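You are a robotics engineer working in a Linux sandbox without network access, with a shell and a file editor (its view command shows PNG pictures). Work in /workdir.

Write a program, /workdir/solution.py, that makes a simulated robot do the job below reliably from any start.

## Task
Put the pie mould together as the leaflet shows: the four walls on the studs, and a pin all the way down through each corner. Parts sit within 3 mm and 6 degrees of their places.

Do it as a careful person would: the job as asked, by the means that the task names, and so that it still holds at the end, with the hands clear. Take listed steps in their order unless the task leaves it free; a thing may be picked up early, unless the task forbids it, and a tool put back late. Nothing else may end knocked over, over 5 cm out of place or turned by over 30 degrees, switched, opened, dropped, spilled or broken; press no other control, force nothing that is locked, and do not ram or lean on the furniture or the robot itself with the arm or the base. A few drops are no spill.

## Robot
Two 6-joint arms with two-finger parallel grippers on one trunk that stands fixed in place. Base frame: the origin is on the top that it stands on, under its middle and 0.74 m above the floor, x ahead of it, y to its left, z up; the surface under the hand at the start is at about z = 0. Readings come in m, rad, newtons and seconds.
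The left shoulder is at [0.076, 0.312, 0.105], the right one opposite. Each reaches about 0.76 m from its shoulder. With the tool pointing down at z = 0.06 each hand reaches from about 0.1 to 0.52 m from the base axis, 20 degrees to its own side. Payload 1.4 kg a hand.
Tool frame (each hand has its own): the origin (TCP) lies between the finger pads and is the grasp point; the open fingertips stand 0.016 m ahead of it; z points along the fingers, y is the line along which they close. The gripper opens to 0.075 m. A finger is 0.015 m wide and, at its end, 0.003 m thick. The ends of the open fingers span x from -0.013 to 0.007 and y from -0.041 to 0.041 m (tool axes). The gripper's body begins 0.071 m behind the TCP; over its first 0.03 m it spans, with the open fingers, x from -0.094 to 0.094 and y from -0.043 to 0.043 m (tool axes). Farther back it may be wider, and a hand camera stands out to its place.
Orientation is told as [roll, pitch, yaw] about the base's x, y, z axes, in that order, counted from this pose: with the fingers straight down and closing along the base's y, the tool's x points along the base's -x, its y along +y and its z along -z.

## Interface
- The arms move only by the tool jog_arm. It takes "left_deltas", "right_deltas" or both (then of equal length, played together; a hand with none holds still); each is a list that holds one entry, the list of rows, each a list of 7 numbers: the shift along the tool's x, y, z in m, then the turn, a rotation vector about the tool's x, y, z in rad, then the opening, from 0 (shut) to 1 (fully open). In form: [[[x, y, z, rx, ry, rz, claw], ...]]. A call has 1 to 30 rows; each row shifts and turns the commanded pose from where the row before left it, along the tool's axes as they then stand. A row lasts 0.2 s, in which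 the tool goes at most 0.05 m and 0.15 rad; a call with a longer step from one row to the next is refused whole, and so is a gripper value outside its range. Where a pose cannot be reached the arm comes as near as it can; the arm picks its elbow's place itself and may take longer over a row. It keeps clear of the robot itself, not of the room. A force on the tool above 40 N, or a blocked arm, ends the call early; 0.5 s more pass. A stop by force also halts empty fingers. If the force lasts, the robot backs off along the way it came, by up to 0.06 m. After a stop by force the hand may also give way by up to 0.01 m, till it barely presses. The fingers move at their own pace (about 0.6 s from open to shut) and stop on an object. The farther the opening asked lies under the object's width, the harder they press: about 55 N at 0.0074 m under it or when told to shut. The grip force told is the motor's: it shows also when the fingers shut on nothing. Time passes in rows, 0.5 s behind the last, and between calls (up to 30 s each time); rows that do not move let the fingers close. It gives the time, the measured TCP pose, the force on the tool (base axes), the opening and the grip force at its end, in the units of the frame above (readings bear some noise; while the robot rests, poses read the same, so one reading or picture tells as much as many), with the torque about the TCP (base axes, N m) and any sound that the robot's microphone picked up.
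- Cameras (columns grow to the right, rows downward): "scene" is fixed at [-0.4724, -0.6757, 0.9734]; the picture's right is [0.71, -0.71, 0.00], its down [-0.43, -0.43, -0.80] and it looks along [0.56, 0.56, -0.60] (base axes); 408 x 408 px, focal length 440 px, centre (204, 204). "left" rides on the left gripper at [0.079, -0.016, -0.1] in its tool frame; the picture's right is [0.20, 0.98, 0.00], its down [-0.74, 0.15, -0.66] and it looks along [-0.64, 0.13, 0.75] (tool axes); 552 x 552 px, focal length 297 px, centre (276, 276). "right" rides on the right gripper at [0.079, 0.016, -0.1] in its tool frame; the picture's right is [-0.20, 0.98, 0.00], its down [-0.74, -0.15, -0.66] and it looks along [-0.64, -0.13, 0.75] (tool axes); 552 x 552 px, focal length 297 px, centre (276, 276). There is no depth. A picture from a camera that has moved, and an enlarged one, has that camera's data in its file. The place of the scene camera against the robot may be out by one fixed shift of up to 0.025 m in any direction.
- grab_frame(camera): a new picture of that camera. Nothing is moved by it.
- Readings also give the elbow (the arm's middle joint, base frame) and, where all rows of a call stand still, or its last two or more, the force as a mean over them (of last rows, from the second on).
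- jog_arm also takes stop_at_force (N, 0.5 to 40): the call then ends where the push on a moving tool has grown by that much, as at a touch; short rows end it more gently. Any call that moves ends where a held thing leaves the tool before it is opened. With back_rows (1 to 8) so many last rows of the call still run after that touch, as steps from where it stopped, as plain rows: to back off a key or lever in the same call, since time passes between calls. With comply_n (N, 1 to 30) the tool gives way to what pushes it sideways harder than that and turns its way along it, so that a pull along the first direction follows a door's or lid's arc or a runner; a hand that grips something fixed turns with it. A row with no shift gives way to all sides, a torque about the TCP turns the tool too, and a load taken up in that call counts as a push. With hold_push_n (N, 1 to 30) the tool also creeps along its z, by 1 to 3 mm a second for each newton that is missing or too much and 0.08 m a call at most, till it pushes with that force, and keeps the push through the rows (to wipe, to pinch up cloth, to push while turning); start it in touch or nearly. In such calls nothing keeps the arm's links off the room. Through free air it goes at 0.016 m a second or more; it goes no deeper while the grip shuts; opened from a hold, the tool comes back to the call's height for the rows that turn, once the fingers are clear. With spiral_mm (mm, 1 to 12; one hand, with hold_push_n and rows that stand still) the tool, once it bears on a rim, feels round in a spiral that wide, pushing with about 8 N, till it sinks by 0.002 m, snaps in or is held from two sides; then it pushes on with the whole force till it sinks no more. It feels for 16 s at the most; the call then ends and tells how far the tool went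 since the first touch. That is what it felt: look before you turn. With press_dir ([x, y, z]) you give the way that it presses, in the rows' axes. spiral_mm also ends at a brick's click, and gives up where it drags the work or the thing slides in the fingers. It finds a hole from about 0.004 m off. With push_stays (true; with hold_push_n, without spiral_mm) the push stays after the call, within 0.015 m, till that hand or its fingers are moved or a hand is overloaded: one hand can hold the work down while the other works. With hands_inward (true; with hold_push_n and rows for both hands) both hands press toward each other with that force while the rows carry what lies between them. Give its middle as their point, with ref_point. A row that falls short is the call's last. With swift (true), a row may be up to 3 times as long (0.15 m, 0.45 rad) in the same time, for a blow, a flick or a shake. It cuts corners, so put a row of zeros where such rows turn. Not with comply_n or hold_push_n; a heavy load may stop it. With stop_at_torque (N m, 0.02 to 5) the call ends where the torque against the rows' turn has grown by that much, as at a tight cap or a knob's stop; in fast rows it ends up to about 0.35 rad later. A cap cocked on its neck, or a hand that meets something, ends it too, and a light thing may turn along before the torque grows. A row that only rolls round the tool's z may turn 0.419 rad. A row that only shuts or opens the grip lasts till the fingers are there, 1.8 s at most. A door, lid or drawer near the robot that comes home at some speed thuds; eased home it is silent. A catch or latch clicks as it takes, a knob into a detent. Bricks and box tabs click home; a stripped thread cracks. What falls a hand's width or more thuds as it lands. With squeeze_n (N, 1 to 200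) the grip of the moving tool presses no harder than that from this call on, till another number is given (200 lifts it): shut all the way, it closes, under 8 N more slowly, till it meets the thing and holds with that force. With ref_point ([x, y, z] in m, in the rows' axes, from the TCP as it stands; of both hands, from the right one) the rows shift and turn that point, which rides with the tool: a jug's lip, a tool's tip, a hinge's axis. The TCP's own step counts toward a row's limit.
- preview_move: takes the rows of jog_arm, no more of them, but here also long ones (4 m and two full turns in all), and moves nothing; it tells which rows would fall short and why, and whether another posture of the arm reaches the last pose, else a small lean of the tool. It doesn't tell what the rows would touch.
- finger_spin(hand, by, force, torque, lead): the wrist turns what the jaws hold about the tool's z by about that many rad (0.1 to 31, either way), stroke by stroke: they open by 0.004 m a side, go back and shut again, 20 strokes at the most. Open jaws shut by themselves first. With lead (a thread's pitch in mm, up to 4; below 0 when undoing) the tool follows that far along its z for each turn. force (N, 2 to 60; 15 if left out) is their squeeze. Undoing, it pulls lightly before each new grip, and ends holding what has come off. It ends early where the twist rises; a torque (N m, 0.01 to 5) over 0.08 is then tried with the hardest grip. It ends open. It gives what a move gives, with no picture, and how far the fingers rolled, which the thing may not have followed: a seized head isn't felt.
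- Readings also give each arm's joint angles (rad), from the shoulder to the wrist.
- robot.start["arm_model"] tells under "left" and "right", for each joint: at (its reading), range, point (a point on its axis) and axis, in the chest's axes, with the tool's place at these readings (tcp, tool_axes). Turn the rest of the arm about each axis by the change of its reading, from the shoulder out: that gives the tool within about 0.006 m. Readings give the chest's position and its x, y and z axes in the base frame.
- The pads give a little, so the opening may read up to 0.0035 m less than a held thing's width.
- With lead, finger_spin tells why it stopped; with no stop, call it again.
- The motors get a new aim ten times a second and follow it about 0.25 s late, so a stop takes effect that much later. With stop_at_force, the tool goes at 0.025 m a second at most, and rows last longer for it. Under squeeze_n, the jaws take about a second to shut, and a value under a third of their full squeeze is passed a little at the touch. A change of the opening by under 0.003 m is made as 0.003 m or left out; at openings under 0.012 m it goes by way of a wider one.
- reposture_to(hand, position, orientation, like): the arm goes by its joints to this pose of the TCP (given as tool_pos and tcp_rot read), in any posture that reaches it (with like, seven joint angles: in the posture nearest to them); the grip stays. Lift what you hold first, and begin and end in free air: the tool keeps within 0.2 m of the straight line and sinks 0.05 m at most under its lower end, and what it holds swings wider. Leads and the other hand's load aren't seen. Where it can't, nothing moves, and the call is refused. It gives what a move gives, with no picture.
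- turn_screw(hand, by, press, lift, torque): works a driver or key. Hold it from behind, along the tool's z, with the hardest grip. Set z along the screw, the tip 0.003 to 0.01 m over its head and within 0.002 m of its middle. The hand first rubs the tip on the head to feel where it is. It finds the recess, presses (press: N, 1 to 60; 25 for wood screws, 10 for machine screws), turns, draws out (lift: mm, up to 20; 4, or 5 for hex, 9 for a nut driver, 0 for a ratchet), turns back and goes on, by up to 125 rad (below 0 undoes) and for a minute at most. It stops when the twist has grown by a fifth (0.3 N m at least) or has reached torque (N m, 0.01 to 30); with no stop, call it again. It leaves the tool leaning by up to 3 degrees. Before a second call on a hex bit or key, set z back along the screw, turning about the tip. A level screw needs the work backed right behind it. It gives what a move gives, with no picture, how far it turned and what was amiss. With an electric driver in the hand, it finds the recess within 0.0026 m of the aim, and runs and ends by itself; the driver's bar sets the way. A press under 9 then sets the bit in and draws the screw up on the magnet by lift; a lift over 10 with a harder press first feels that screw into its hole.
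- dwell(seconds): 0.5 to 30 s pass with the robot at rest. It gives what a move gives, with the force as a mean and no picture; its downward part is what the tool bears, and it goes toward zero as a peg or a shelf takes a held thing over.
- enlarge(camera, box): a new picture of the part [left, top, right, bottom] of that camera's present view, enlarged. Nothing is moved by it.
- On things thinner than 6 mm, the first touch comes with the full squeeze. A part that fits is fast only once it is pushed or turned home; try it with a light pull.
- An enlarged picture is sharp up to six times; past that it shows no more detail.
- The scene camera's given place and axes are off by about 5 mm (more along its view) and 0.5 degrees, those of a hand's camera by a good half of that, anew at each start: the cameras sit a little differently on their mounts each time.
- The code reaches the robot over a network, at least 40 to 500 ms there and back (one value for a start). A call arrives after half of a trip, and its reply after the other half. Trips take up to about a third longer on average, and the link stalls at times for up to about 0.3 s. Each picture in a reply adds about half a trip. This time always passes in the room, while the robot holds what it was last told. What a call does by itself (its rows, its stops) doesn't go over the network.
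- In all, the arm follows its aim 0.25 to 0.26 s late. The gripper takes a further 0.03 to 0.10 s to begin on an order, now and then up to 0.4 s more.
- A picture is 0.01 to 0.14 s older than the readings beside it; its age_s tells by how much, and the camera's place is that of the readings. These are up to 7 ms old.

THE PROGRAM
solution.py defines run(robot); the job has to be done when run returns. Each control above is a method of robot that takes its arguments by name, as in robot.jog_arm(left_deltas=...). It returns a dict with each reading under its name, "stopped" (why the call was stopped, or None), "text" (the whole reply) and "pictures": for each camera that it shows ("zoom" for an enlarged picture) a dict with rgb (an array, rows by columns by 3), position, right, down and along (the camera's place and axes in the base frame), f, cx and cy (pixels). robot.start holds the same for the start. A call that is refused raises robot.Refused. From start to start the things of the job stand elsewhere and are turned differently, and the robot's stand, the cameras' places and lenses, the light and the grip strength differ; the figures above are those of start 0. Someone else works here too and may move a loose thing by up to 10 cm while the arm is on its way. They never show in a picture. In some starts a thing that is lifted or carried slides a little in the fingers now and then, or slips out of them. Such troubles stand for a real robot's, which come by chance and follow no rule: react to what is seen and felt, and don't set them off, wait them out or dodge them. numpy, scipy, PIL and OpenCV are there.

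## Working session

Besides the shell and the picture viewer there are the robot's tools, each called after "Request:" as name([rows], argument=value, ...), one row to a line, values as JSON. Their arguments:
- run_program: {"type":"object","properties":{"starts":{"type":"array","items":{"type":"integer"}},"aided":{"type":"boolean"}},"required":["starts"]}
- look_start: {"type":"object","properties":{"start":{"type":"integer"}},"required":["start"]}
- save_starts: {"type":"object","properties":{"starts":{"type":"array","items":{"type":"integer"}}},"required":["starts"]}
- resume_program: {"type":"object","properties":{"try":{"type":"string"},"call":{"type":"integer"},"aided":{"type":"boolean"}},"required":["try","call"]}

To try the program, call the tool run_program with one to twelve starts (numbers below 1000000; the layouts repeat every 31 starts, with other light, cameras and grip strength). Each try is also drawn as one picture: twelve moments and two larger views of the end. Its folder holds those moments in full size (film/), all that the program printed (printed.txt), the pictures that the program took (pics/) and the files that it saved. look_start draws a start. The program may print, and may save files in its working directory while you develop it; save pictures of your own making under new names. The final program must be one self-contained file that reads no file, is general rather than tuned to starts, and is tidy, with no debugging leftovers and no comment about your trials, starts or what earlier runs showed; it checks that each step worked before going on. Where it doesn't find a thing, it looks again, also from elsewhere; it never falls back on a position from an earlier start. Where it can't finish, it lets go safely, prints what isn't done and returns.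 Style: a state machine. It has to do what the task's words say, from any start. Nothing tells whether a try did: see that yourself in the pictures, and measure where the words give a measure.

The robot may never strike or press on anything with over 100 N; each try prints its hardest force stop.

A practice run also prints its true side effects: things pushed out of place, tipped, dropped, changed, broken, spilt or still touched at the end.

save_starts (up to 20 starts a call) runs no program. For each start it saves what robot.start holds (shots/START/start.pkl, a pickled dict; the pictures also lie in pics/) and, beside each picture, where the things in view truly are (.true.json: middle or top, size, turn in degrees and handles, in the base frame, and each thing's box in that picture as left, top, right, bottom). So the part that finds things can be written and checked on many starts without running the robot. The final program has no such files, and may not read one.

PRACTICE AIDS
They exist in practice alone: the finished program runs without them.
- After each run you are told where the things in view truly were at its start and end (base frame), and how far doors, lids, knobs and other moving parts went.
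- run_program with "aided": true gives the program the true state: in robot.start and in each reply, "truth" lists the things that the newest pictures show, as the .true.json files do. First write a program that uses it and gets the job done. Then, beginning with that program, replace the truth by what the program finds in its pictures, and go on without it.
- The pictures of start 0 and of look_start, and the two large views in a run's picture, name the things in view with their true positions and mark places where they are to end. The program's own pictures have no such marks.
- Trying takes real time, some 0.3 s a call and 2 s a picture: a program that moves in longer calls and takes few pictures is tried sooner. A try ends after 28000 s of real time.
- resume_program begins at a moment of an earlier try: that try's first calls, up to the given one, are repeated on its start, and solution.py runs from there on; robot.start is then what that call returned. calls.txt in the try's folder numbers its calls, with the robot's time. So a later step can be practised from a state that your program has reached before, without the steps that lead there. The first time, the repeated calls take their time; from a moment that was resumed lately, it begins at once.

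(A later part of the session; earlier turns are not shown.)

```bash
cd /workdir; grep -v "glide\|route\| v[0-9]* [lr] x" runs/029_start95/log.txt | grep -v "found \(floor\|parts\|leaf\)" | cut -c1-150 | head -150
```

```text
   0.0 INJECT {('pin', 0): 'carry'}
   0.0 SURVEY
  33.4    found long4 [ 0.22  -0.256  0.043] yaw -82 tilt 1 None on None
  33.4    found long5 [0.396 0.339 0.044] yaw 90 tilt -1 None on None
  33.4    found short6 [ 0.405 -0.089  0.006] yaw 25 tilt -94 None on None
  33.4    found short7 [0.429 0.176 0.031] yaw -4 tilt 0 None on None
  33.4    found pin8 [0.229 0.412 0.052] yaw 92 tilt -0 None on parts board2
  33.4    found pin9 [0.269 0.362 0.052] yaw 90 tilt -0 None on parts board2
  33.4    found pin10 [ 0.289 -0.344  0.051] yaw 103 tilt 0 None on parts board1
  33.4    found pin11 [ 0.263 -0.402  0.051] yaw 107 tilt 0 None on parts board1
  33.4 FETCH long5 left slot 1 cost 0.7 grip[-4.1 0.4 52.5 0.0 165.0 0.0] 0.034
  66.1   grasp left long5 grip[-4.1 0.4 52.5 0.0 165.0 0.0] 0.034 up
  77.7    grip l 0 -> 0.0027 52.2
  80.0 LINE_UP long5 left slot 1 cost 0.7 grip[-4.1 0.4 52.5 0.0 165.0 0.0] 0.034
 108.4 LOWER
 112.1    berth long5 1 -0.1 -0.5 0.1 -0.1 -0.1 0.0
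 115.1    grip l 0.02 -> 0.0197 0.0
 117.5 CHECK
 117.5    sits v24 long5 True q0.67 n148 d[-0.2 0.4 0.1 1.2 -0.3 -0.2] spin 180
 117.5 FETCH long4 right slot 0 cost 1.0 grip[4.1 0.4 52.5 -0.0 -165.0 -0.0] 0.034
 125.8   grasp right long4 grip[4.1 0.4 52.5 -0.0 -165.0 -0.0] 0.034 up
 140.9    grip r 0 -> 0.0027 51.8
 143.2 LINE_UP long4 right slot 0 cost 1.0 grip[4.1 0.4 52.5 -0.0 -165.0 -0.0] 0.034
 179.6 LOWER
 183.7    berth long4 0 0.7 -0.1 0.4 -0.4 -0.3 -0.0
 187.4    grip r 0.02 -> 0.0197 0.1
 189.7 CHECK
 189.7    sits v35 long4 True q0.57 n193 d[0.8 0.3 0.7 0.7 0.0 -0.1] spin 0
 189.7 FETCH short7 left slot 0 cost 1.3 grip[-4.1 0.4 52.5 0.0 165.0 0.0] 0.034
 201.8   grasp left short7 grip[-4.1 0.4 52.5 0.0 165.0 0.0] 0.034 up
 215.2    grip l 0 -> 0.0024 52.3
 217.6 LINE_UP short7 left slot 0 cost 1.3 grip[-4.1 0.4 52.5 0.0 165.0 0.0] 0.034
 245.6 LOWER
 250.7    berth short7 0 -0.3 -0.1 -0.2 0.2 0.2 -0.0
 254.8    grip l 0.02 -> 0.0205 0.1
 257.2 CHECK
 257.2    sits v46 short7 True q0.68 n192 d[0.4 -0.1 0.1 -0.0 0.3 -0.2] spin 90
 257.2 FETCH short6 left slot 1 cost 14.6 grip[-7.0 -9.2 31.1 -90.0 -0.0 -0.0] 0.075
 270.1   grasp left short6 grip[-7.0 -6.5 30.4 -85.0 0.0 0.0] 0.075 gnd
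 283.7    grip l 0 -> 0.0618 51.4
 286.5    STOP stopped in row 8 (left hand): the held thing left the tool; the commanded pose is now the measured one
 286.5 PRINT Setback in fetch: stopped in row 8 (left hand): the held thing left the tool; the commanded pose is now the measured one.
 286.5 RECOVER
 286.5 PRINT Setback in recover: the short wall is not where it was.
 286.5 RECOVER
 286.5 SURVEY
 326.2    found long4 [ 0.312 -0.003  0.038] yaw 163 tilt -0 0 on floor0
 326.2    found long5 [0.338 0.083 0.038] yaw -17 tilt 0 1 on floor0
 326.2    found short7 [0.421 0.011 0.038] yaw -107 tilt -0 0 on floor0
 326.2    found pin8 [0.23  0.412 0.053] yaw 92 tilt 0 None on parts board2
 326.2    found pin9 [0.27  0.362 0.052] yaw 90 tilt 0 None on parts board2
 326.2    found pin10 [ 0.29  -0.343  0.051] yaw 104 tilt 0 None on parts board1
 326.2    found pin11 [ 0.264 -0.402  0.051] yaw 107 tilt 0 None on parts board1
 326.2    found short12 [ 0.398 -0.101  0.006] yaw 21 tilt -94 None on None
 326.2 INSPECT
 356.5    sits v63 long4 True q0.57 n135 d[0.3 -1.9 -0.1 -0.2 -0.5 0.8] spin 0
 356.5    sits v63 long5 True q0.57 n268 d[0.1 -0.2 0.7 -0.3 0.1 -0.0] spin 180
 356.5    sits v63 short7 True q0.59 n126 d[-0.1 -0.0 -0.2 -0.0 0.1 0.1] spin 90
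 356.5 FETCH short12 right slot 1 cost 14.3 grip[7.0 -3.7 30.0 0.0 115.7 137.9] 0.075
 382.2   grasp right short12 grip[7.0 -3.7 30.0 0.0 115.7 137.9] 0.075 gnd
 399.4    grip r 0 -> 0.0 39.7
 401.1    grip r 0.075 -> 0.0748 0.1
 403.6 PRINT Setback in fetch: the fingers missed the short wall.
 403.6 RECOVER
 403.6 FETCH short12 left slot 1 cost 14.7 grip[-7.0 -9.2 31.1 -90.0 -0.0 -0.0] 0.075
 429.3 PRINT Setback in fetch: the short wall is not where it was.
 429.3 RECOVER
 429.3 SURVEY
 469.4    found long4 [ 0.312 -0.003  0.038] yaw 163 tilt -0 0 on floor0
 469.4    found long5 [0.338 0.083 0.038] yaw -17 tilt 0 1 on floor0
 469.4    found short7 [0.421 0.011 0.038] yaw -107 tilt -0 0 on floor0
 469.4    found pin8 [0.23  0.412 0.052] yaw 92 tilt 0 None on parts board2
 469.4    found pin9 [0.27  0.362 0.052] yaw 90 tilt 0 None on parts board2
 469.4    found pin10 [ 0.291 -0.343  0.051] yaw 104 tilt 0 None on parts board1
 469.4    found pin11 [ 0.265 -0.402  0.052] yaw 107 tilt 0 None on parts board1
 469.4    found short13 [ 0.402 -0.124  0.031] yaw 24 tilt -0 None on None
 469.4 INSPECT
 500.2    sits v83 long4 False q0.68 n94 d[-0.4 -1.8 2.3 -0.3 1.2 0.9] spin 0
 500.2    sits v83 long5 True q0.53 n249 d[0.2 -0.2 0.6 -0.4 -0.1 0.1] spin 180
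 500.2    sits v83 short7 True q0.69 n145 d[-0.7 -0.7 0.5 -0.3 0.5 0.2] spin 90
 508.5    sits v84 long4 True q0.77 n244 d[0.0 0.2 -0.1 0.2 0.4 -0.1] spin 0
 508.5 FETCH short13 right slot 1 cost 0.5 grip[-4.1 0.4 52.5 0.0 165.0 0.0] 0.034
 513.6   grasp right short13 grip[-4.1 0.4 52.5 0.0 165.0 0.0] 0.034 up
 523.2    grip r 0 -> 0.0024 51.7
 525.5 LINE_UP short13 right slot 1 cost 0.5 grip[-4.1 0.4 52.5 0.0 165.0 0.0] 0.034
 560.7 LOWER
 565.5    berth short13 1 -0.1 0.2 0.4 0.2 -0.1 -0.0
 569.2    grip r 0.02 -> 0.0205 0.1
 571.5 CHECK
 571.5    sits v97 short13 True q0.54 n174 d[0.3 1.2 0.4 -0.1 0.3 -0.1] spin -90
 571.5 FETCH pin8 left slot 2 cost 1.4 grip[-4.6 0.0 8.3 0.0 165.0 0.0] 0.026
 582.7   grasp left pin8 grip[-4.6 0.0 8.3 0.0 165.0 0.0] 0.026 up
 597.2    grip l 0 -> 0.0032 52.5
 604.3 LINE_UP pin8 left slot 2 cost 1.3 grip[-4.6 0.0 8.3 0.0 165.0 0.0] 0.026
 609.8    STOP INJECTED carry: the held thing left the tool
 609.8 PRINT Setback in line_up: INJECTED carry: the held thing left the tool.
 609.8 RECOVER
 609.8 PRINT Setback in recover: the pin is not where it was.
 609.8 RECOVER
 609.8 SURVEY
 644.6    found long4 [ 0.312 -0.003  0.038] yaw 163 tilt -0 0 on floor0
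 644.6    found long5 [0.337 0.083 0.038] yaw -17 tilt 0 1 on floor0
 644.6    found short7 [0.421 0.012 0.038] yaw -107 tilt -0 0 on floor0
 644.6    found pin9 [0.27  0.362 0.052] yaw 90 tilt 0 None on parts board2
 644.6    found pin10 [ 0.291 -0.342  0.052] yaw 104 tilt 0 None on parts board1
 644.6    found pin11 [ 0.265 -0.401  0.052] yaw 107 tilt 0 None on parts board1
 644.6    found short13 [0.228 0.069 0.038] yaw 73 tilt 0 1 on floor0
 644.6    found pin14 [ 0.407 -0.029  0.055] yaw -93 tilt 0 1 on floor0
 644.6 INSPECT
 668.9    sits v115 long4 True q0.78 n72 d[1.6 -1.6 -0.4 1.1 -0.3 -0.1] spin 0
 668.9    sits v115 long5 True q0.55 n213 d[0.4 -0.4 -0.6 -0.2 -0.2 0.0] spin 180
 668.9    sits v115 short7 True q0.69 n121 d[-0.3 -0.0 -0.2 -0.1 0.2 -0.1] spin 90
 668.9    sits v115 short13 True q0.63 n154 d[0.1 -0.9 1.1 -0.7 0.0 -0.3] spin -90
 668.9    sits v115 pin14 False q0.34 n46 d[0.1 -0.8 -0.4 0.0 0.2 -3.7] spin 104
 678.3    sits v116 pin14 False q0.27 n53 d[-0.4 -0.5 -1.1 0.1 0.2 2.8] spin 104
 682.2    sits v117 pin14 True q0.44 n41 d[0.2 -0.0 0.7 -0.0 -0.0 -0.6] spin 104
 682.2 FETCH pin9 left slot 2 cost 1.5 grip[-4.6 0.0 8.3 0.0 165.0 0.0] 0.026
 689.4   grasp left pin9 grip[-4.6 0.0 8.3 0.0 165.0 0.0] 0.026 up
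 698.4    grip l 0 -> 0.0032 52.1
 705.5 LINE_UP pin9 left slot 2 cost 1.5 grip[-4.6 0.0 8.3 0.0 165.0 0.0] 0.026
 728.0 LOWER
 743.8    grip l 0.02 -> 0.0203 0.1
 746.2 CHECK
 746.2    sits v128 pin9 True q0.65 n55 d[0.4 0.0 -1.0 0.1 -0.1 -5.5] spin 180
 746.2 FETCH pin11 right slot 0 cost 6.7 grip[7.8 0.0 6.5 166.3 0.0 -68.9] 0.026
 756.0   grasp right pin11 grip[7.8 0.0 6.5 166.3 0.0 -68.9] 0.026 up
 770.1    grip r 0 -> 0.0032 51.9
 776.8 LINE_UP pin11 right slot 0 cost 6.7 grip[7.8 0.0 6.5 166.3 0.0 -68.9] 0.026
 822.3 PRINT Setback in line_up: the pin has turned in the fingers.
 822.3 RECOVER
 829.6 LINE_UP pin11 right slot 0 cost 6.7 grip[7.8 0.0 6.5 166.3 0.0 -68.9] 0.026
 851.6 LOWER
 866.4    grip r 0.02 -> 0.0203 0.0
 868.8 CHECK
 868.8    sits v149 pin11 True q0.49 n58 d[-1.0 -0.5 0.1 -0.2 0.5 -5.9] spin 30
 868.8 FETCH pin10 right slot 3 cost 7.0 grip[-0.2 0.0 9.6 -0.0 -165.0 -0.0] 0.026
 878.9   grasp right pin10 grip[4.6 0.0 8.3 178.5 0.0 -23.5] 0.026 up
 889.6    grip r 0 -> 0.0035 51.4
 896.6 LINE_UP pin10 right slot 3 cost 7.0 grip[4.6 0.0 8.3 178.5 0.0 -23.5] 0.026
 914.1 LOWER
 930.0    grip r 0.02 -> 0.0205 0.1
 932.4 CHECK
 932.4    sits v158 pin10 True q0.52 n53 d[0.3 -0.2 -1.0 -0.1 -0.3 4.9] spin 30
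 932.4 TURN_RING
 932.4   turning pin10 spin 30 left grip[4.6 0.0 8.3 178.5 0.0 -23.5] 0.026 by -30
 943.2   turning pin10 spin 34 left grip[4.6 0.0 8.3 178.5 0.0 -23.5] 0.026 by -34
 955.9    grip l 0 -> 0.0032 51.4
 961.5    grip l 0.026 -> 0.0262 0.0
 967.6 TURN_RING
 967.6   turning pin11 spin 30 left grip[4.6 0.0 8.3 178.5 0.0 -23.5] 0.026 by -30
```

```bash
cd /workdir; sed -n '/^ *96[0-9].[0-9] TURN_RING/,$p' runs/029_start95/log.txt | grep -v "found \(floor\|parts\|leaf\)" | cut -c1-150 | awk '/no hand can get/{c++} c<2' | tail -95
```

```text
 967.6 TURN_RING
 967.6   turning pin11 spin 30 left grip[4.6 0.0 8.3 178.5 0.0 -23.5] 0.026 by -30
 967.6    route l 1 [-1.    0.16  1.9   0.56 -0.49  1.22]
 973.7    v162 l x1.8 floor0 q0.38 n344 UNSEEN d[0.2 -0.6 0.8 -0.1 0.1 -0.2] 
 973.7    v162 l x1.8 pin11 q0.52 n54 d[-0.5 0.5 0.4 0.7 -0.1 -2.3] 
 973.7   turning pin11 spin 28 left grip[4.6 0.0 8.3 178.5 0.0 -23.5] 0.026 by -28
 973.7    route l 2 [-0.62  0.59  0.97  1.36 -0.16 -0.79]
 981.0    v163 l x1.0 pin11 q0.66 n36 d[0.1 0.3 -0.3 -0.2 0.0 0.1] 
 983.1    glide l miss [-0.6 -0.6 -1.2] 0.3deg F [-2.  0. -2.]
 985.4    glide l miss [ 0.6 -0.3  0.5] 0.2deg F [-7.  6. -2.]
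 986.7    grip l 0 -> 0.003 52.5
 989.6    glide l miss [ 1.  -0.8  4.3] 0.8deg F [ 1. -1.  3.]
 991.0    grip l 0.026 -> 0.0262 0.1
 993.3    glide l miss [ 0.4  1.  -1.3] 0.1deg F [ 0. -1.  1.]
 993.3    route l 1 [-0.7   0.42  1.25  1.31  0.12  1.91]
 998.6    v164 l x1.8 floor0 q0.48 n650 d[0.4 2.2 0.5 0.2 -0.1 -0.2] 
 998.6    v164 l x1.8 pin11 q0.58 n54 d[-0.1 -0.0 -0.1 0.7 0.3 0.7] 
 998.6 TURN_RING
 998.6   turning pin14 spin 104 left grip[-6.4 0.0 7.6 0.0 150.0 0.0] 0.026 by 76
 998.6    route l 2 [-1.17  0.52  1.42  1.   -0.57  1.54]
1004.2    v165 l x1.9 floor0 q0.49 n436 d[-0.2 0.1 2.7 0.1 0.3 0.3] 
1004.2    v165 l x1.9 pin14 q0.31 n52 UNSEEN d[0.6 -1.2 -0.0 -1.0 -0.0 6.3] 
1004.2    route l 1 [-1.08  0.41  1.17  1.1  -0.49 -0.08]
1010.9    v166 l x1.0 floor0 q0.53 n389 d[0.3 0.1 0.2 0.4 0.0 0.5] 
1010.9    v166 l x1.0 pin14 q0.27 n57 UNSEEN d[-0.4 -1.3 -0.6 -0.4 0.0 -1.4] 
1010.9    route l 1 [-1.03  0.37  1.27  1.18 -0.49 -1.45]
1017.1    v167 l x2.5 floor0 q0.45 n432 d[-0.2 1.1 -0.1 0.1 0.2 -0.1] 
1017.1    v167 l x2.5 pin14 q0.19 n58 UNSEEN d[1.4 -1.4 -0.8 0.0 -0.2 -5.1] 
1017.1 PRINT Setback in turn_ring: the pin is not where it was.
1017.1 RECOVER
1017.1 SURVEY
1017.1    route l 1 [ 0.8  -0.5   1.85  1.45  0.    0.  ]
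1057.1    found long4 [ 0.312 -0.003  0.038] yaw 163 tilt -0 0 on floor0
1057.1    found long5 [0.337 0.082 0.038] yaw -16 tilt -0 1 on floor0
1057.1    found short7 [0.421 0.011 0.038] yaw -107 tilt 0 0 on floor0
1057.1    found pin9 [0.243 0.11  0.055] yaw -17 tilt 0 2 on floor0
1057.1    found pin10 [0.218 0.027 0.055] yaw 159 tilt 1 3 on floor0
1057.1    found pin11 [0.432 0.053 0.055] yaw 164 tilt 1 0 on floor0
1057.1    found short13 [0.228 0.069 0.038] yaw 73 tilt -0 1 on floor0
1057.1    found pin15 [0.252 0.342 0.018] yaw 60 tilt 94 None on None
1057.1 INSPECT
1057.1    route l 1 [-0.32 -0.14  2.11  0.89  0.41 -1.62]
1088.0    v182 l x1.0 floor0 q0.60 n854 d[0.2 1.4 1.1 -0.0 -0.2 -0.1] 
1088.0    sits v182 long4 True q0.73 n123 d[-0.9 -1.0 -1.5 -1.9 1.4 0.4] spin 0
1088.0    sits v182 long5 True q0.68 n220 d[0.1 0.9 -0.3 0.6 0.1 -0.2] spin -180
1088.0    sits v182 short7 True q0.68 n111 d[-0.2 0.1 -0.3 0.3 0.1 -0.9] spin 90
1088.0    sits v182 pin9 True q0.64 n40 d[0.0 -0.4 1.4 -0.0 0.0 0.5] spin 180
1088.0    sits v182 pin10 True q0.52 n52 d[0.5 -0.3 1.0 0.1 -0.1 2.1] spin -4
1088.0    sits v182 pin11 True q0.65 n38 d[0.0 0.3 -0.0 -0.1 0.0 -0.2] spin 1
1088.0    sits v182 short13 True q0.63 n152 d[-0.2 0.1 -0.1 0.2 0.1 0.2] spin -90
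1088.0 FETCH pin15 left slot 1 cost 13.8 grip[0.0 17.0 -27.0 69.3 69.3 -69.3] 0.03
1088.0    route l 1 [-0.06 -0.06  2.    1.46 -0.28 -1.93]
1094.0    v183 l x2.1 pin15 q0.44 n88 d[2.7 -0.1 -3.7 -4.8 3.3 0.8] 
1094.0   grasp left pin15 grip[0.0 17.0 -27.0 69.3 69.3 -69.3] 0.03 gnd
1094.0    route l 2 [ 0.05 -0.22  2.17  1.13 -0.04  0.53]
1101.3    v184 l x1.0 pin15 q0.68 n85 d[-0.4 2.0 3.1 -1.3 -0.5 0.5] 
1103.4    glide l miss [ 0.7  1.3 -0.6] 0.5deg F [-5.  0. -2.]
1104.8    glide l miss [ 0.9  1.1 -0.4] 0.3deg F [ 1.  1. -0.]
1107.1    glide l miss [-0.4  0.4 21.8] 1.0deg F [-1. -2. 21.]
1108.4    grip l 0 -> 0.0 39.8
1109.8    grip l 0.03 -> 0.0297 0.1
1112.5    glide l miss [ 1.1  0.2 -0.9] 0.2deg F [ 1.  0. -1.]
1112.5 PRINT Setback in fetch: the fingers missed the pin.
1112.5 RECOVER
1112.5 FETCH pin15 left slot 1 cost 14.6 grip[0.0 17.0 -27.0 69.3 69.3 -69.3] 0.03
1112.5    route l 1 [-0.26 -0.01  2.09  1.33 -0.1   1.41]
1117.7    v185 l x1.7 pin15 q0.54 n87 d[-1.6 -1.3 -0.6 0.2 -2.1 -0.9] 
1117.7   grasp left pin15 grip[0.0 17.0 -27.0 69.3 69.3 -69.3] 0.03 gnd
1117.7    route l 1 [ 0.06 -0.22  2.17  1.13 -0.01  0.59]
1123.3    v186 l x1.0 pin15 q0.76 n58 d[2.4 -2.2 3.4 2.5 1.9 -4.5] 
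1125.7    glide l miss [ 2.1  0.8 -0.3] 0.6deg F [2. 1. 1.]
1127.1    glide l miss [-0.8  0.6 -1.1] 0.1deg F [-0. -1. -1.]
1129.4    glide l miss [ 2.9  2.3 26.9] 2.1deg F [ 1. -2. 25.]
1130.7    grip l 0 -> 0.0 40.3
1132.5    grip l 0.03 -> 0.0297 0.1
1135.2    glide l miss [ 0.8  0.4 -1.2] 0.2deg F [ 1. -0.  1.]
1135.2 PRINT Setback in fetch: the fingers missed the pin.
1135.2 RECOVER
1135.2 FETCH pin15 left slot 1 cost 15.4 grip[0.0 16.0 -32.5 54.3 54.3 -77.6] 0.03
1135.2    route l 1 [-0.13 -0.03  2.04  1.15 -0.5  -0.59]
1140.3    v187 l x1.6 pin15 q0.70 n67 d[2.4 -1.4 -2.1 0.6 4.0 -6.0] 
1140.3 PRINT Setback in fetch: no hand can get at the pin.
1140.3 RECOVER
```

```bash
cd /workdir; cat src/c_vision.py; cat dev/ov.py
```

```text
# ------------------------------------------------------------------ matching outlines to edges

BEARINGS = 12


class Lens:
    """A camera's pose and projection, and the pixels that the robot itself doesn't cover."""

    def __init__(self, T, f, centre, size):
        self.pose, self.f, self.centre, self.size = T, f, np.array(centre) - 0.5, size
        self.uncover()

    def uncover(self):
        self.free, self._maps = np.ones((self.size, self.size), np.uint8), {}

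    def pixels(self, points):
        return points[..., :2] / np.maximum(points[..., 2:], 1e-4) * self.f + self.centre

    def shows(self, pixels):
        cell = np.clip(np.round(pixels), 0, self.size - 1).astype(int)
        inside = ((pixels > 2) & (pixels < self.size - 3)).all(-1)
        return inside & (self.free[cell[..., 1], cell[..., 0]] > 0)

    def cover(self, pieces, balls=np.zeros((0, 4))):
        """Mask convex pieces and balls."""
        back = inv(self.pose)
        for piece in pieces:
            piece = apply(back, piece)
            if piece[:, Z].min() > 0.01:
                hull = cv2.convexHull(np.round(self.pixels(piece)).astype(np.int32))
                cv2.fillConvexPoly(self.free, hull, 0)
                cv2.polylines(self.free, [hull], True, 0, int(0.022 * self.f) + 1)
        balls = carry(back, balls)
        for ball in balls[balls[:, Z] > balls[:, 3]]:
            cv2.circle(self.free, self.pixels(ball[:3]).astype(int).tolist(),
                       int(ball[3] / ball[Z] * self.f), 0, -1)

    def cover_edges(self, outline):
        half = 0.5 * outline.spacing[:, None] * outline.tangents
        strokes = np.stack([outline.pixels - half, outline.pixels + half], 1)
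        cv2.polylines(self.free, list(np.round(strokes).astype(np.int32)), False, 0, 3)


class View(Lens):
    """A picture, the arms' readings when it was taken, and the edge maps that are made from it."""

    def __init__(self, picture, arm, state):
        self.rgb, self.arm, self.state = np.asarray(picture['rgb'], np.uint8), arm, state
        super().__init__(arm.camera.pose, picture['f'], (picture['cx'], picture['cy']), len(self.rgb))
        lab = cv2.cvtColor(self.rgb.astype(np.float32) / 255, cv2.COLOR_RGB2Lab)
        self.lab = cv2.GaussianBlur(lab * np.float32([1, 1.3, 1.3]), (0, 0), 0.7)

    def edge_maps(self, reach):
        if reach not in self._maps:
            self._maps[reach] = (127 * self.bearing_maps(np.eye(4), reach)).astype(np.int8)
        return self._maps[reach]

    def bearing_maps(self, plane, reach):
        """For each bearing in a plane: how clearly an edge that runs so passes within reach."""
        gx, gy = cv2.Sobel(self.lab, cv2.CV_32F, 1, 0) / 8, cv2.Sobel(self.lab, cv2.CV_32F, 0, 1) / 8
        cos2, sin2 = (gy * gy - gx * gx).sum(2), -2 * (gx * gy).sum(2)
        power = np.hypot(cos2, sin2) + 1e-6
        strength, cos2, sin2 = power / (power + 16) * self.free, cos2 / power, sin2 / power
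        u, v = ((np.arange(self.size) - self.centre[:, None]) / self.f).astype(np.float32)
        maps = []
        for way in (plane @ turn(Z, np.arange(BEARINGS) * np.pi / BEARINGS))[:, :3, X].astype(np.float32):
            x, y = way[X] - u * way[Z], way[Y] - v[:, None] * way[Z]
            agreement = (cos2 * (x * x - y * y) + sin2 * (2 * x * y)) / (x * x + y * y + 1e-9)
            edges = cv2.dilate(strength * np.exp(3 * agreement - 3), np.ones((2 * int(0.7 * reach) + 1,) * 2))
            maps.append(cv2.GaussianBlur(edges, (0, 0), 0.7 * reach))
        maps = np.array(maps)
        maps -= 0.7 * maps.mean(0)
        maps[:, [0, -1]] = maps[:, :, [0, -1]] = 0
        return maps


def bearing_of(ways):
    return np.round(np.arctan2(ways[:, Y], ways[:, X]) * BEARINGS / np.pi).astype(int) % BEARINGS


class Outline:
    """The edge points of a shape at a pose that a camera sees past the screens (other bodies)."""

    def __init__(self, lens, shape, at, screens=(), clip=True):
        T = inv(lens.pose) @ at
        eye = inv(T)[:3, 3]
        own = shape.outline(eye)
        seen = apply(T, own)
        keep = np.flatnonzero((seen[:, Z] > 0.02) & (lens.shows(lens.pixels(seen)) | (not clip)))
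        keep = keep[~shape.hides(eye, own[keep])]
        for screen in screens:
            back = inv(screen.pose) @ lens.pose
            keep = keep[~screen.shape.hides(back[:3, 3], apply(back, seen[keep]))]
        own, seen = own[keep], seen[keep]
        self.group, self.pixels, self.scale = shape.group[keep], lens.pixels(seen), lens.f / seen[:, Z]
        slope = np.concatenate([np.tile(np.eye(2), (len(keep), 1, 1)),
                                -seen[:, :2, None] / seen[:, None, 2:]], 2) @ T[:3, :3]
        tangent = np.einsum('nij,nj->ni', slope, shape.along[keep])
        length = norm(tangent) + 1e-9
        self.tangents = tangent / length[:, None]
        self.normals = self.tangents[:, ::-1] * (-1, 1)
        self.weight = np.minimum(1, 1.2 * length)
        self.spacing, self.contrast = shape.step * self.weight * self.scale, shape.contrast
        slope = slope * self.scale[:, None, None]
        self.motion = np.concatenate([slope, np.cross(own[:, None], slope)], 2)
        self.pull = np.einsum('ni,nij->nj', self.normals, self.motion)

    def trust(self, found, blur=0.0):
        """Weights of the points' offsets; points on one edge share much of their error."""
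        found = found * self.weight
        crowd = np.bincount(self.group, found, 1)[self.group]
        return found / (1 + crowd / 10) / (0.6 + blur ** 2 + (0.4 * MM * self.scale) ** 2)

    def peaks(self, view, reach):
        """Offsets and strengths of the edges that cross each point's normal."""
        steps = np.arange(-reach - 0.5, reach + 0.75, 0.5)
        profile = 0
        for aside in (-1, 0, 1):
            at = (self.pixels + aside * self.tangents)[:, None] + steps[:, None] * self.normals[:, None]
            profile = profile + cv2.remap(view.lab, at.astype(np.float32), None, cv2.INTER_LINEAR,
                                          borderMode=cv2.BORDER_REPLICATE)
        slope = norm(profile[:, 2:] - profile[:, :-2]) / 3
        before, here, after = slope[:, :-2], slope[:, 1:-1], slope[:, 2:]
        top = (here > before) & (here >= after)
        offsets = steps[2:-2] + top * 0.25 * (before - after) / np.minimum(before - 2 * here + after, -1e-6)
        # An edge in the picture belongs to the nearest of the model's parallel edges.
        across = self.normals @ self.pixels.T - (self.normals * self.pixels).sum(1)[:, None]
        along = abs(self.tangents @ self.pixels.T - (self.tangents * self.pixels).sum(1)[:, None])
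        rival = ((abs(self.normals @ self.normals.T) > 0.97) & (along < 0.6 * self.spacing[:, None])
                 & (abs(across) > 0.3 + 0.12 * along))
        high = np.where(rival & (across > 0), across, 99).min(1)[:, None] / 2
        low = np.where(rival & (across < 0), across, -99).max(1)[:, None] / 2
        clear = np.clip(np.minimum(high, -low)[:, 0] / 1.5, 0.3, 1)
        strength = here ** 2 / (here ** 2 + self.contrast ** 2)
        return offsets, top * strength * (offsets < high) * (offsets > low), clear


@dataclass
class Fit:
    """A pose, what the edges tell about it, and which share of how many edge points was found."""
    pose: np.ndarray
    information: np.ndarray
    gradient: np.ndarray
    quality: float = 0.0
    count: float = 0.0

    @property
    def seen(self):
        return self.count > 15 and self.quality > 0.42


def rough_fit(views, shape, T, cov, screens, rng):
    """Random search within the covariance for the pose whose outline lies best on edges."""
    for _ in range(2):
        root = np.linalg.cholesky(cov + 1e-14 * np.eye(6))
        outlines = {view: Outline(view, shape, T, screens, clip=len(views) > 1) for view in views}
        outlines = {view: outline for view, outline in outlines.items() if len(outline.weight) >= 8}
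        if not outlines:
            break
        motions = np.vstack([outline.motion for outline in outlines.values()]) @ root
        wander = np.sqrt(np.median((motions ** 2).sum(2)))
        some = slice(None, None, max(1, len(motions) // (90 + 40 * len(outlines))))
        tries = rng.standard_normal((int(np.clip(150 * wander, 400, 4000)), 6))
        tries[0] = 0
        for step in (0.35, 0.2, 0.1, 0.05, 0):
            score = weight = 0
            for view, outline in outlines.items():
                moved = tries.astype(np.float32) @ (outline.motion[some] @ root).reshape(-1, 6).T
                at = outline.pixels[some] + moved.reshape(len(tries), -1, 2)
                at = np.clip(at + 0.5, 0, view.size - 1).astype(np.int32)
                maps = view.edge_maps(4 if wander > 20 else 2)
                found = maps[bearing_of(outline.tangents[some]), at[..., 1], at[..., 0]]
                score, weight = score + found @ outline.weight[some], weight + outline.weight[some].sum()
            best = tries[np.argsort(0.003 * (tries ** 2).sum(1) - score / weight / 127)[:16]]
            tries = np.vstack([best, np.repeat(best, 25, 0) + step * rng.standard_normal((400, 6))])
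        T, cov = T @ from_twist(root @ best[0]), cov * (5 / wander) ** 2
        if wander < 10:
            break
    return T


def fine_fit(views, shape, T, expected, cov, screens):
    """Pull the outline onto the edges near it, against the expected pose and its covariance."""
    prior = np.linalg.inv(cov + 1e-14 * np.eye(6))
    for least_blur in (2.5, 1.6, 1.1, 0.8):
        sights = []
        for view in views:
            outline = Outline(view, shape, T, screens)
            if len(outline.weight) >= 8:
                blur = max(least_blur, np.sqrt(least_blur) * 0.3 * MM * np.median(outline.scale))
                sights.append((outline, blur, *outline.peaks(view, int(3 * blur + 1))))
        if not sights:
            return Fit(T, np.zeros((6, 6)), np.zeros(6))
        drawn, step = prior @ to_twist(inv(T) @ expected), np.zeros(6)
        for _ in range(4):
            information = gradient = found = count = 0
            for outline, blur, offsets, strength, clear in sights:
                match = strength * np.exp(-0.5 * ((offsets - (outline.pull @ step)[:, None]) / blur) ** 2)
                total = match.sum(1) + 1e-9
                pull = outline.pull.T * outline.trust(clear * total / (total + 0.15), blur - 0.8)
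                information = information + pull @ outline.pull
                gradient = gradient + pull @ ((match * offsets).sum(1) / total)
                found, count = found + match.max(1) @ (outline.weight * clear), count + outline.weight @ clear
            step = np.linalg.solve(information + prior, gradient + drawn)
        T = T @ from_twist(step)
    return Fit(T, information, gradient - information @ step, found / count, count)


def fit_shape(views, shape, T, cov, screens, rng):
    return fine_fit(views, shape, rough_fit(views, shape, T, cov, screens, rng), T, cov, screens)


class Chart:
    """Views laid over each other on level planes; edges at a plane's height line up on it."""
    CELL, LAYER, BORDER = 0.004, 0.006, 60

    def __init__(self, views, low, high):
        self.low, self._levels, self.sheets = np.array(low), {}, {}
        self.cells = ((high - self.low) / self.CELL).astype(int)
        for view in views:
            grey = np.clip((42 - norm(view.lab[..., 1:])) / 24, 0, 1)
            maps = np.vstack([view.bearing_maps(inv(view.pose), 2), grey[None]])
            self.sheets[view] = (127 * maps + 128).astype(np.uint8)

    def level(self, layer):
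        """Edge maps, and last a map of how far the colour is from wood's."""
        if layer not in self._levels:
            axes = (low + self.CELL * np.arange(-self.BORDER, count + self.BORDER)
                    for low, count in zip(self.low, self.cells))
            points = np.insert(np.stack(np.meshgrid(*axes), -1), Z, layer * self.LAYER, -1)
            total, weight = 0, np.float32(0.3)
            for view, sheets in self.sheets.items():
                seen = apply(inv(view.pose), points)
                pixels = view.pixels(seen).astype(np.float32)
                share = np.float32(view.shows(pixels) * np.minimum(1, 0.4 / norm(seen)) ** 3)
                maps = np.float32([cv2.remap(sheet, pixels, None, cv2.INTER_NEAREST) for sheet in sheets])
                total, weight = total + share * (maps - 128), weight + share
            self._levels[layer] = total / (127 * weight)
        return self._levels[layer]

    def search(self, shape, rest, grey, count, turning=np.pi):
        """The best (score, pose) for a shape that rests like this, anywhere and turned up to so far."""
        points, along = apply(rest, shape.points), shape.along @ rest[:3, :3].T
        above = inv(rest)[:3] @ (0.02, 0.03, 1, 1)
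        level = (abs(along[:, Z]) < 0.3) & (points[:, Z] < 0.09)
        keep = np.flatnonzero(level & ~shape.hides(above, shape.outline(above)))
        keep = keep[np.linspace(0, len(keep) - 1, min(len(keep), 70)).astype(int)]
        low, high = shape.boxes[0]
        face = apply(rest, low + (high - low) * np.random.default_rng(0).uniform(0.1, 0.9, (16, 3)))
        points = np.vstack([points[keep], face[face[:, Z] < 0.09]])
        weights = np.where(np.arange(len(points)) < len(keep), 1 / len(keep), grey / (len(points) - len(keep)))
        layers = np.round(points[:, Z] / self.LAYER).astype(int)
        columns, rows = self.cells
        steps = 2 * int(turning * (160 * norm(points[:, :2]).max() + 4))
        best, best_heading = np.full((rows, columns), -1, np.float32), np.zeros((rows, columns))
        for angle in np.linspace(-turning, turning, steps, endpoint=False):
            cells = np.round(apply(turn(Z, angle), points) / self.CELL).astype(int) + self.BORDER
            channels = np.full(len(points), -1)
            channels[:len(keep)] = bearing_of(apply(turn(Z, angle), along[keep]))
            score = np.zeros((rows, columns), np.float32)
            for (x, y, _), layer, channel, weight in zip(cells, layers, channels, weights):
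                cv2.scaleAdd(self.level(layer)[channel, y:y + rows, x:x + columns], weight, score, score)
            best_heading[score > best] = angle
            best = np.maximum(best, score)
        found = []
        for _ in range(count):
            y, x = np.unravel_index(best.argmax(), best.shape)
            place = shift(*(self.low + self.CELL * np.array((x, y)))) @ turn(Z, best_heading[y, x])
            found.append((best[y, x], place @ rest))
            cv2.circle(best, (int(x), int(y)), 7, -1, -1)
        return found
exec(open('/workdir/dev/lib.py').read())
# ov.py cols run:view[r|p] ...
ims=[];lab=[];D={}
for a in sys.argv[2:]:
    r,vs=a.split(':');D=loadrun(r.replace('.','_start'))
    for x in vs.split(','):ims.append(overlay(D[int(x.rstrip('rp'))],1,'prior' if 'p' in x else 'pose','r' not in x));lab.append(r+':'+x)
mont(ims,int(sys.argv[1]),'/workdir/tmp/a.png',lab)
```

```bash
cd /workdir; python dev/ov.py 3 029.95:117,183,184,185,186,187 && echo ok
```

```text
ok
```

View /workdir/tmp/a.png

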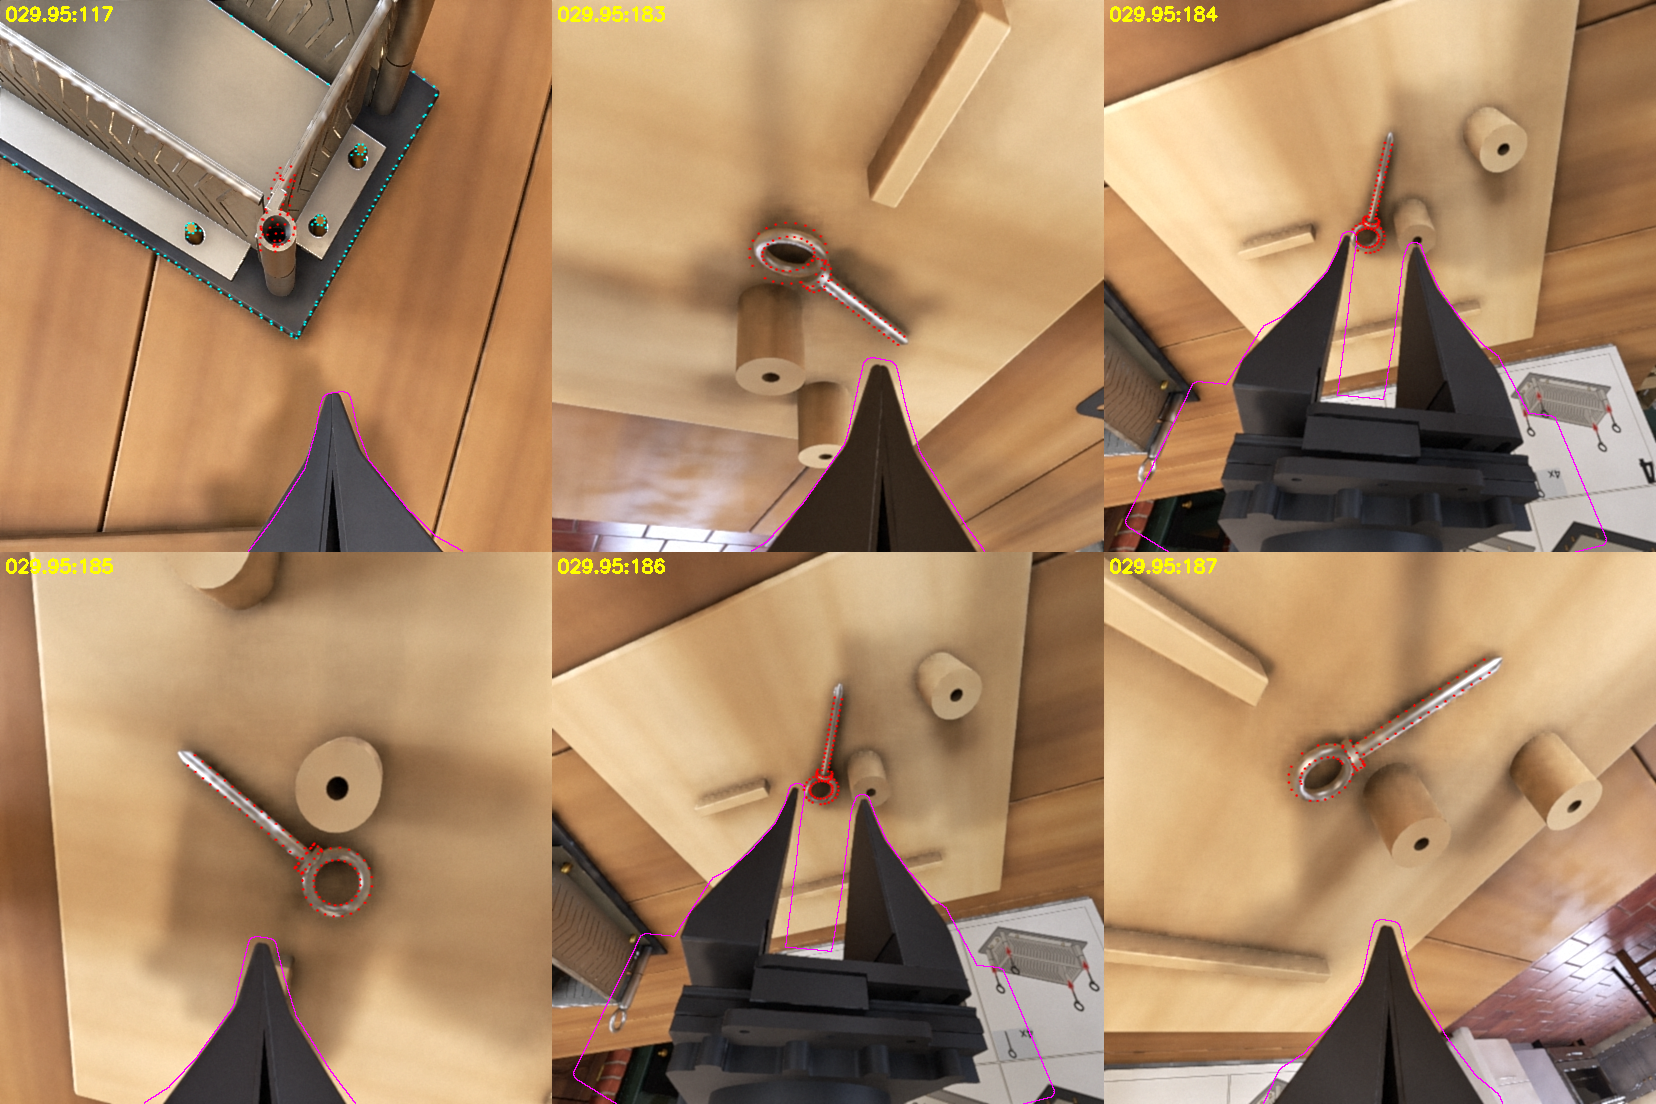

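```bash
cd /workdir; grep -B16 -A3 "PRINT Setback in hand_over" runs/029_start98/log.txt | cut -c1-160;  grep -h "found pin\|PRINT\|grasp.*pin\|HAND_OVER\|SET_AS" runs/029_start98/log.txt | tail -32 | cut -c1-130; for s in 96 97; do grep -h "found.*None on None\|PRINT\|HAND_OVER\|SET_AS" runs/029_start$s/log.txt | grep -v "floor0\|board\|leaf" | cut -c1-130; done
```

```text
 784.7 HAND_OVER pin13 left slot 1 cost 13.7 grip[0.0 17.0 -27.0 69.3 69.3 -69.3] 0.03
 784.7    route l 1 [ 0.05 -0.02  1.97  0.83  0.67  0.79]
 789.7    v137 l x1.0 pin13 q0.53 n33 d[0.0 -0.3 -0.0 0.1 -0.4 -0.6] hold[4.5 1.4 7.6 -4.0 6.8 -2.9]
 789.7    route r 1 [ 0.71  0.49  1.76 -0.25 -0.57  1.12]
 796.3    v138 r x1.6 pin13 q0.59 n59 d[1.0 17.0 4.1 -7.3 0.3 0.6] hold[0.8 1.3 -5.6 -4.7 -0.5 -3.0]
 796.3   grasp right pin13 grip[-7.8 0.0 6.5 0.0 135.0 0.0] 0.026 up
 796.3    route r 1 [ 0.78  0.58  1.25  0.39 -0.53  0.75]
 798.6    v139 r x1.0 pin13 q0.66 n55 d[-0.3 -0.9 -0.5 0.9 -0.2 -0.1] hold[0.9 1.4 -5.3 -4.7 0.3 -2.8]
 801.1    glide r miss [-2.1  0.9  0.1] 0.4deg F [-5. -6. -3.]
 802.5    glide r miss [-0.4 -0.6  0.5] 0.3deg F [-0. -0. -0.]
 804.9    glide r miss [-0.7 -0.8  2.7] 0.7deg F [2. 2. 1.]
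 806.3    glide r miss [-0.6 -0.9  2.5] 0.7deg F [-2. -0. -1.]
 807.8    glide r miss [-0.8 -0.3  3.3] 0.5deg F [6. 6. 2.]
 809.2    glide r miss [-0.  -0.6  2.2] 0.2deg F [-2. -3. -1.]
 810.6    glide r miss [-0.1 -0.4  2.3] 0.2deg F [-0. -1. -0.]
 811.9    STOP stopped in row 2 (left hand): the held thing left the tool; the commanded pose is now the measured one
 811.9 PRINT Setback in hand_over: stopped in row 2 (left hand): the held thing left the tool; the commanded pose is now the measured one.
 811.9 RECOVER
 813.3    grip r 0.0234 -> 0.0233 0.2
 815.5    glide r miss [-0.1  0.5 -4.1] 0.6deg F [-2. -3. -3.]
  35.1    found pin10 [ 0.225 -0.354  0.052] yaw 89 tilt 0 None on parts board1
  35.1    found pin11 [0.232 0.413 0.052] yaw 90 tilt -0 None on parts board2
 146.0 PRINT Setback in fetch: INJECTED lift: the held thing left the tool.
 146.0 PRINT Setback in recover: the long wall is not where it was.
 184.0    found pin8 [ 0.272 -0.306  0.052] yaw 88 tilt 0 None on parts board1
 184.0    found pin9 [0.271 0.362 0.052] yaw 88 tilt 0 None on parts board2
 184.0    found pin10 [ 0.229 -0.354  0.052] yaw 89 tilt 0 None on parts board1
 184.0    found pin11 [0.232 0.413 0.053] yaw 90 tilt 0 None on parts board2
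 244.6 HAND_OVER long12 right slot 0 cost 13.7 grip[0.0 20.5 1.5 90.0 0.0 0.0] 0.024
 473.9   grasp right pin8 grip[-4.6 0.0 8.3 0.0 165.0 0.0] 0.026 up
 537.7   grasp left pin11 grip[-6.4 0.0 7.6 0.0 150.0 0.0] 0.026 up
 563.7 PRINT Setback in line_up: INJECTED carry: the held thing left the tool.
 563.7 PRINT Setback in recover: the pin is not where it was.
 600.2    found pin8 [ 0.271 -0.063  0.055] yaw 47 tilt -0 3 on floor0
 600.2    found pin9 [0.27  0.362 0.052] yaw 89 tilt 0 None on parts board2
 600.2    found pin10 [ 0.228 -0.354  0.052] yaw 89 tilt 0 None on parts board1
 600.2    found pin13 [0.313 0.301 0.017] yaw 83 tilt 92 None on None
 639.6   grasp right pin10 grip[4.6 0.0 8.3 178.5 0.0 -23.5] 0.026 up
 702.3   grasp left pin9 grip[-4.6 0.0 8.3 0.0 165.0 0.0] 0.026 up
 771.7   grasp left pin13 grip[0.0 17.0 -27.0 69.3 69.3 -69.3] 0.03 gnd
 784.7 HAND_OVER pin13 left slot 1 cost 13.7 grip[0.0 17.0 -27.0 69.3 69.3 -69.3] 0.03
 796.3   grasp right pin13 grip[-7.8 0.0 6.5 0.0 135.0 0.0] 0.026 up
 811.9 PRINT Setback in hand_over: stopped in row 2 (left hand): the held thing left the tool; the commanded pose is now the measu
 820.8 PRINT Setback in recover: the pin is not where it was.
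 859.3    found pin8 [ 0.271 -0.063  0.055] yaw 47 tilt -0 3 on floor0
 859.3    found pin9 [0.344 0.139 0.055] yaw 47 tilt -0 0 on floor0
 859.3    found pin10 [ 0.209 -0.004  0.055] yaw -133 tilt 0 2 on floor0
 859.3    found pin14 [0.436 0.208 0.018] yaw 80 tilt 86 None on None
 901.7   grasp left pin14 grip[0.0 14.0 -32.5 54.3 54.3 -77.6] 0.03 gnd
 918.9 HAND_OVER pin14 left slot 1 cost 13.9 grip[0.0 14.0 -32.5 54.3 54.3 -77.6] 0.03
 930.0   grasp right pin14 grip[-6.4 0.0 7.6 0.0 150.0 0.0] 0.026 up
1001.6 PRINT The pie mould is put together.
  38.7    found long4 [ 0.417 -0.338  0.044] yaw 105 tilt 1 None on None
  38.7    found long5 [0.426 0.276 0.043] yaw -108 tilt 0 None on None
  38.7    found short6 [0.303 0.156 0.043] yaw 62 tilt 0 None on None
  38.7    found short7 [ 0.455 -0.211  0.044] yaw -77 tilt -0 None on None
 151.0 PRINT Setback in fetch: INJECTED lift: the held thing left the tool.
 151.0 PRINT Setback in recover: the long wall is not where it was.
 194.2    found short6 [0.303 0.156 0.043] yaw 62 tilt 0 None on None
 194.2    found short7 [ 0.455 -0.211  0.044] yaw -77 tilt -0 None on None
 194.2    found long12 [ 0.438 -0.332  0.035] yaw 104 tilt 90 None on None
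 255.4 HAND_OVER long12 right slot 1 cost 13.4 grip[0.0 20.5 1.5 0.0 127.3 -127.3] 0.024
 290.6 SET_ASIDE long12 left slot 1 cost 13.4 grip[4.1 0.4 52.5 178.5 0.0 -23.5] 0.034
 869.2 PRINT Setback in fetch: INJECTED lift: the held thing left the tool.
 869.2 PRINT Setback in recover: the pin is not where it was.
1068.0 PRINT The pie mould is put together.
  32.3    found long4 [0.34  0.282 0.043] yaw 91 tilt 0 None on None
  32.3    found short5 [ 0.19  -0.457  0.009] yaw -71 tilt 90 None on None
  32.3    found short6 [0.426 0.089 0.032] yaw 102 tilt 0 None on None
  32.3    found long7 [ 0.459 -0.258  0.044] yaw -20 tilt 0 None on None
 267.3 PRINT Setback in fetch: INJECTED lift: the held thing left the tool.
 267.3 PRINT Setback in recover: the short wall is not where it was.
 301.3    found short12 [ 0.193 -0.46   0.009] yaw -70 tilt 90 None on None
 362.8 HAND_OVER short12 right slot 1 cost 13.9 grip[-14.0 20.5 1.5 0.0 127.3 -127.3] 0.024
 476.3 PRINT Setback in fetch: INJECTED lift: the held thing left the tool.
 476.3 PRINT Setback in recover: the pin is not where it was.
 836.1 PRINT The pie mould is put together.
```

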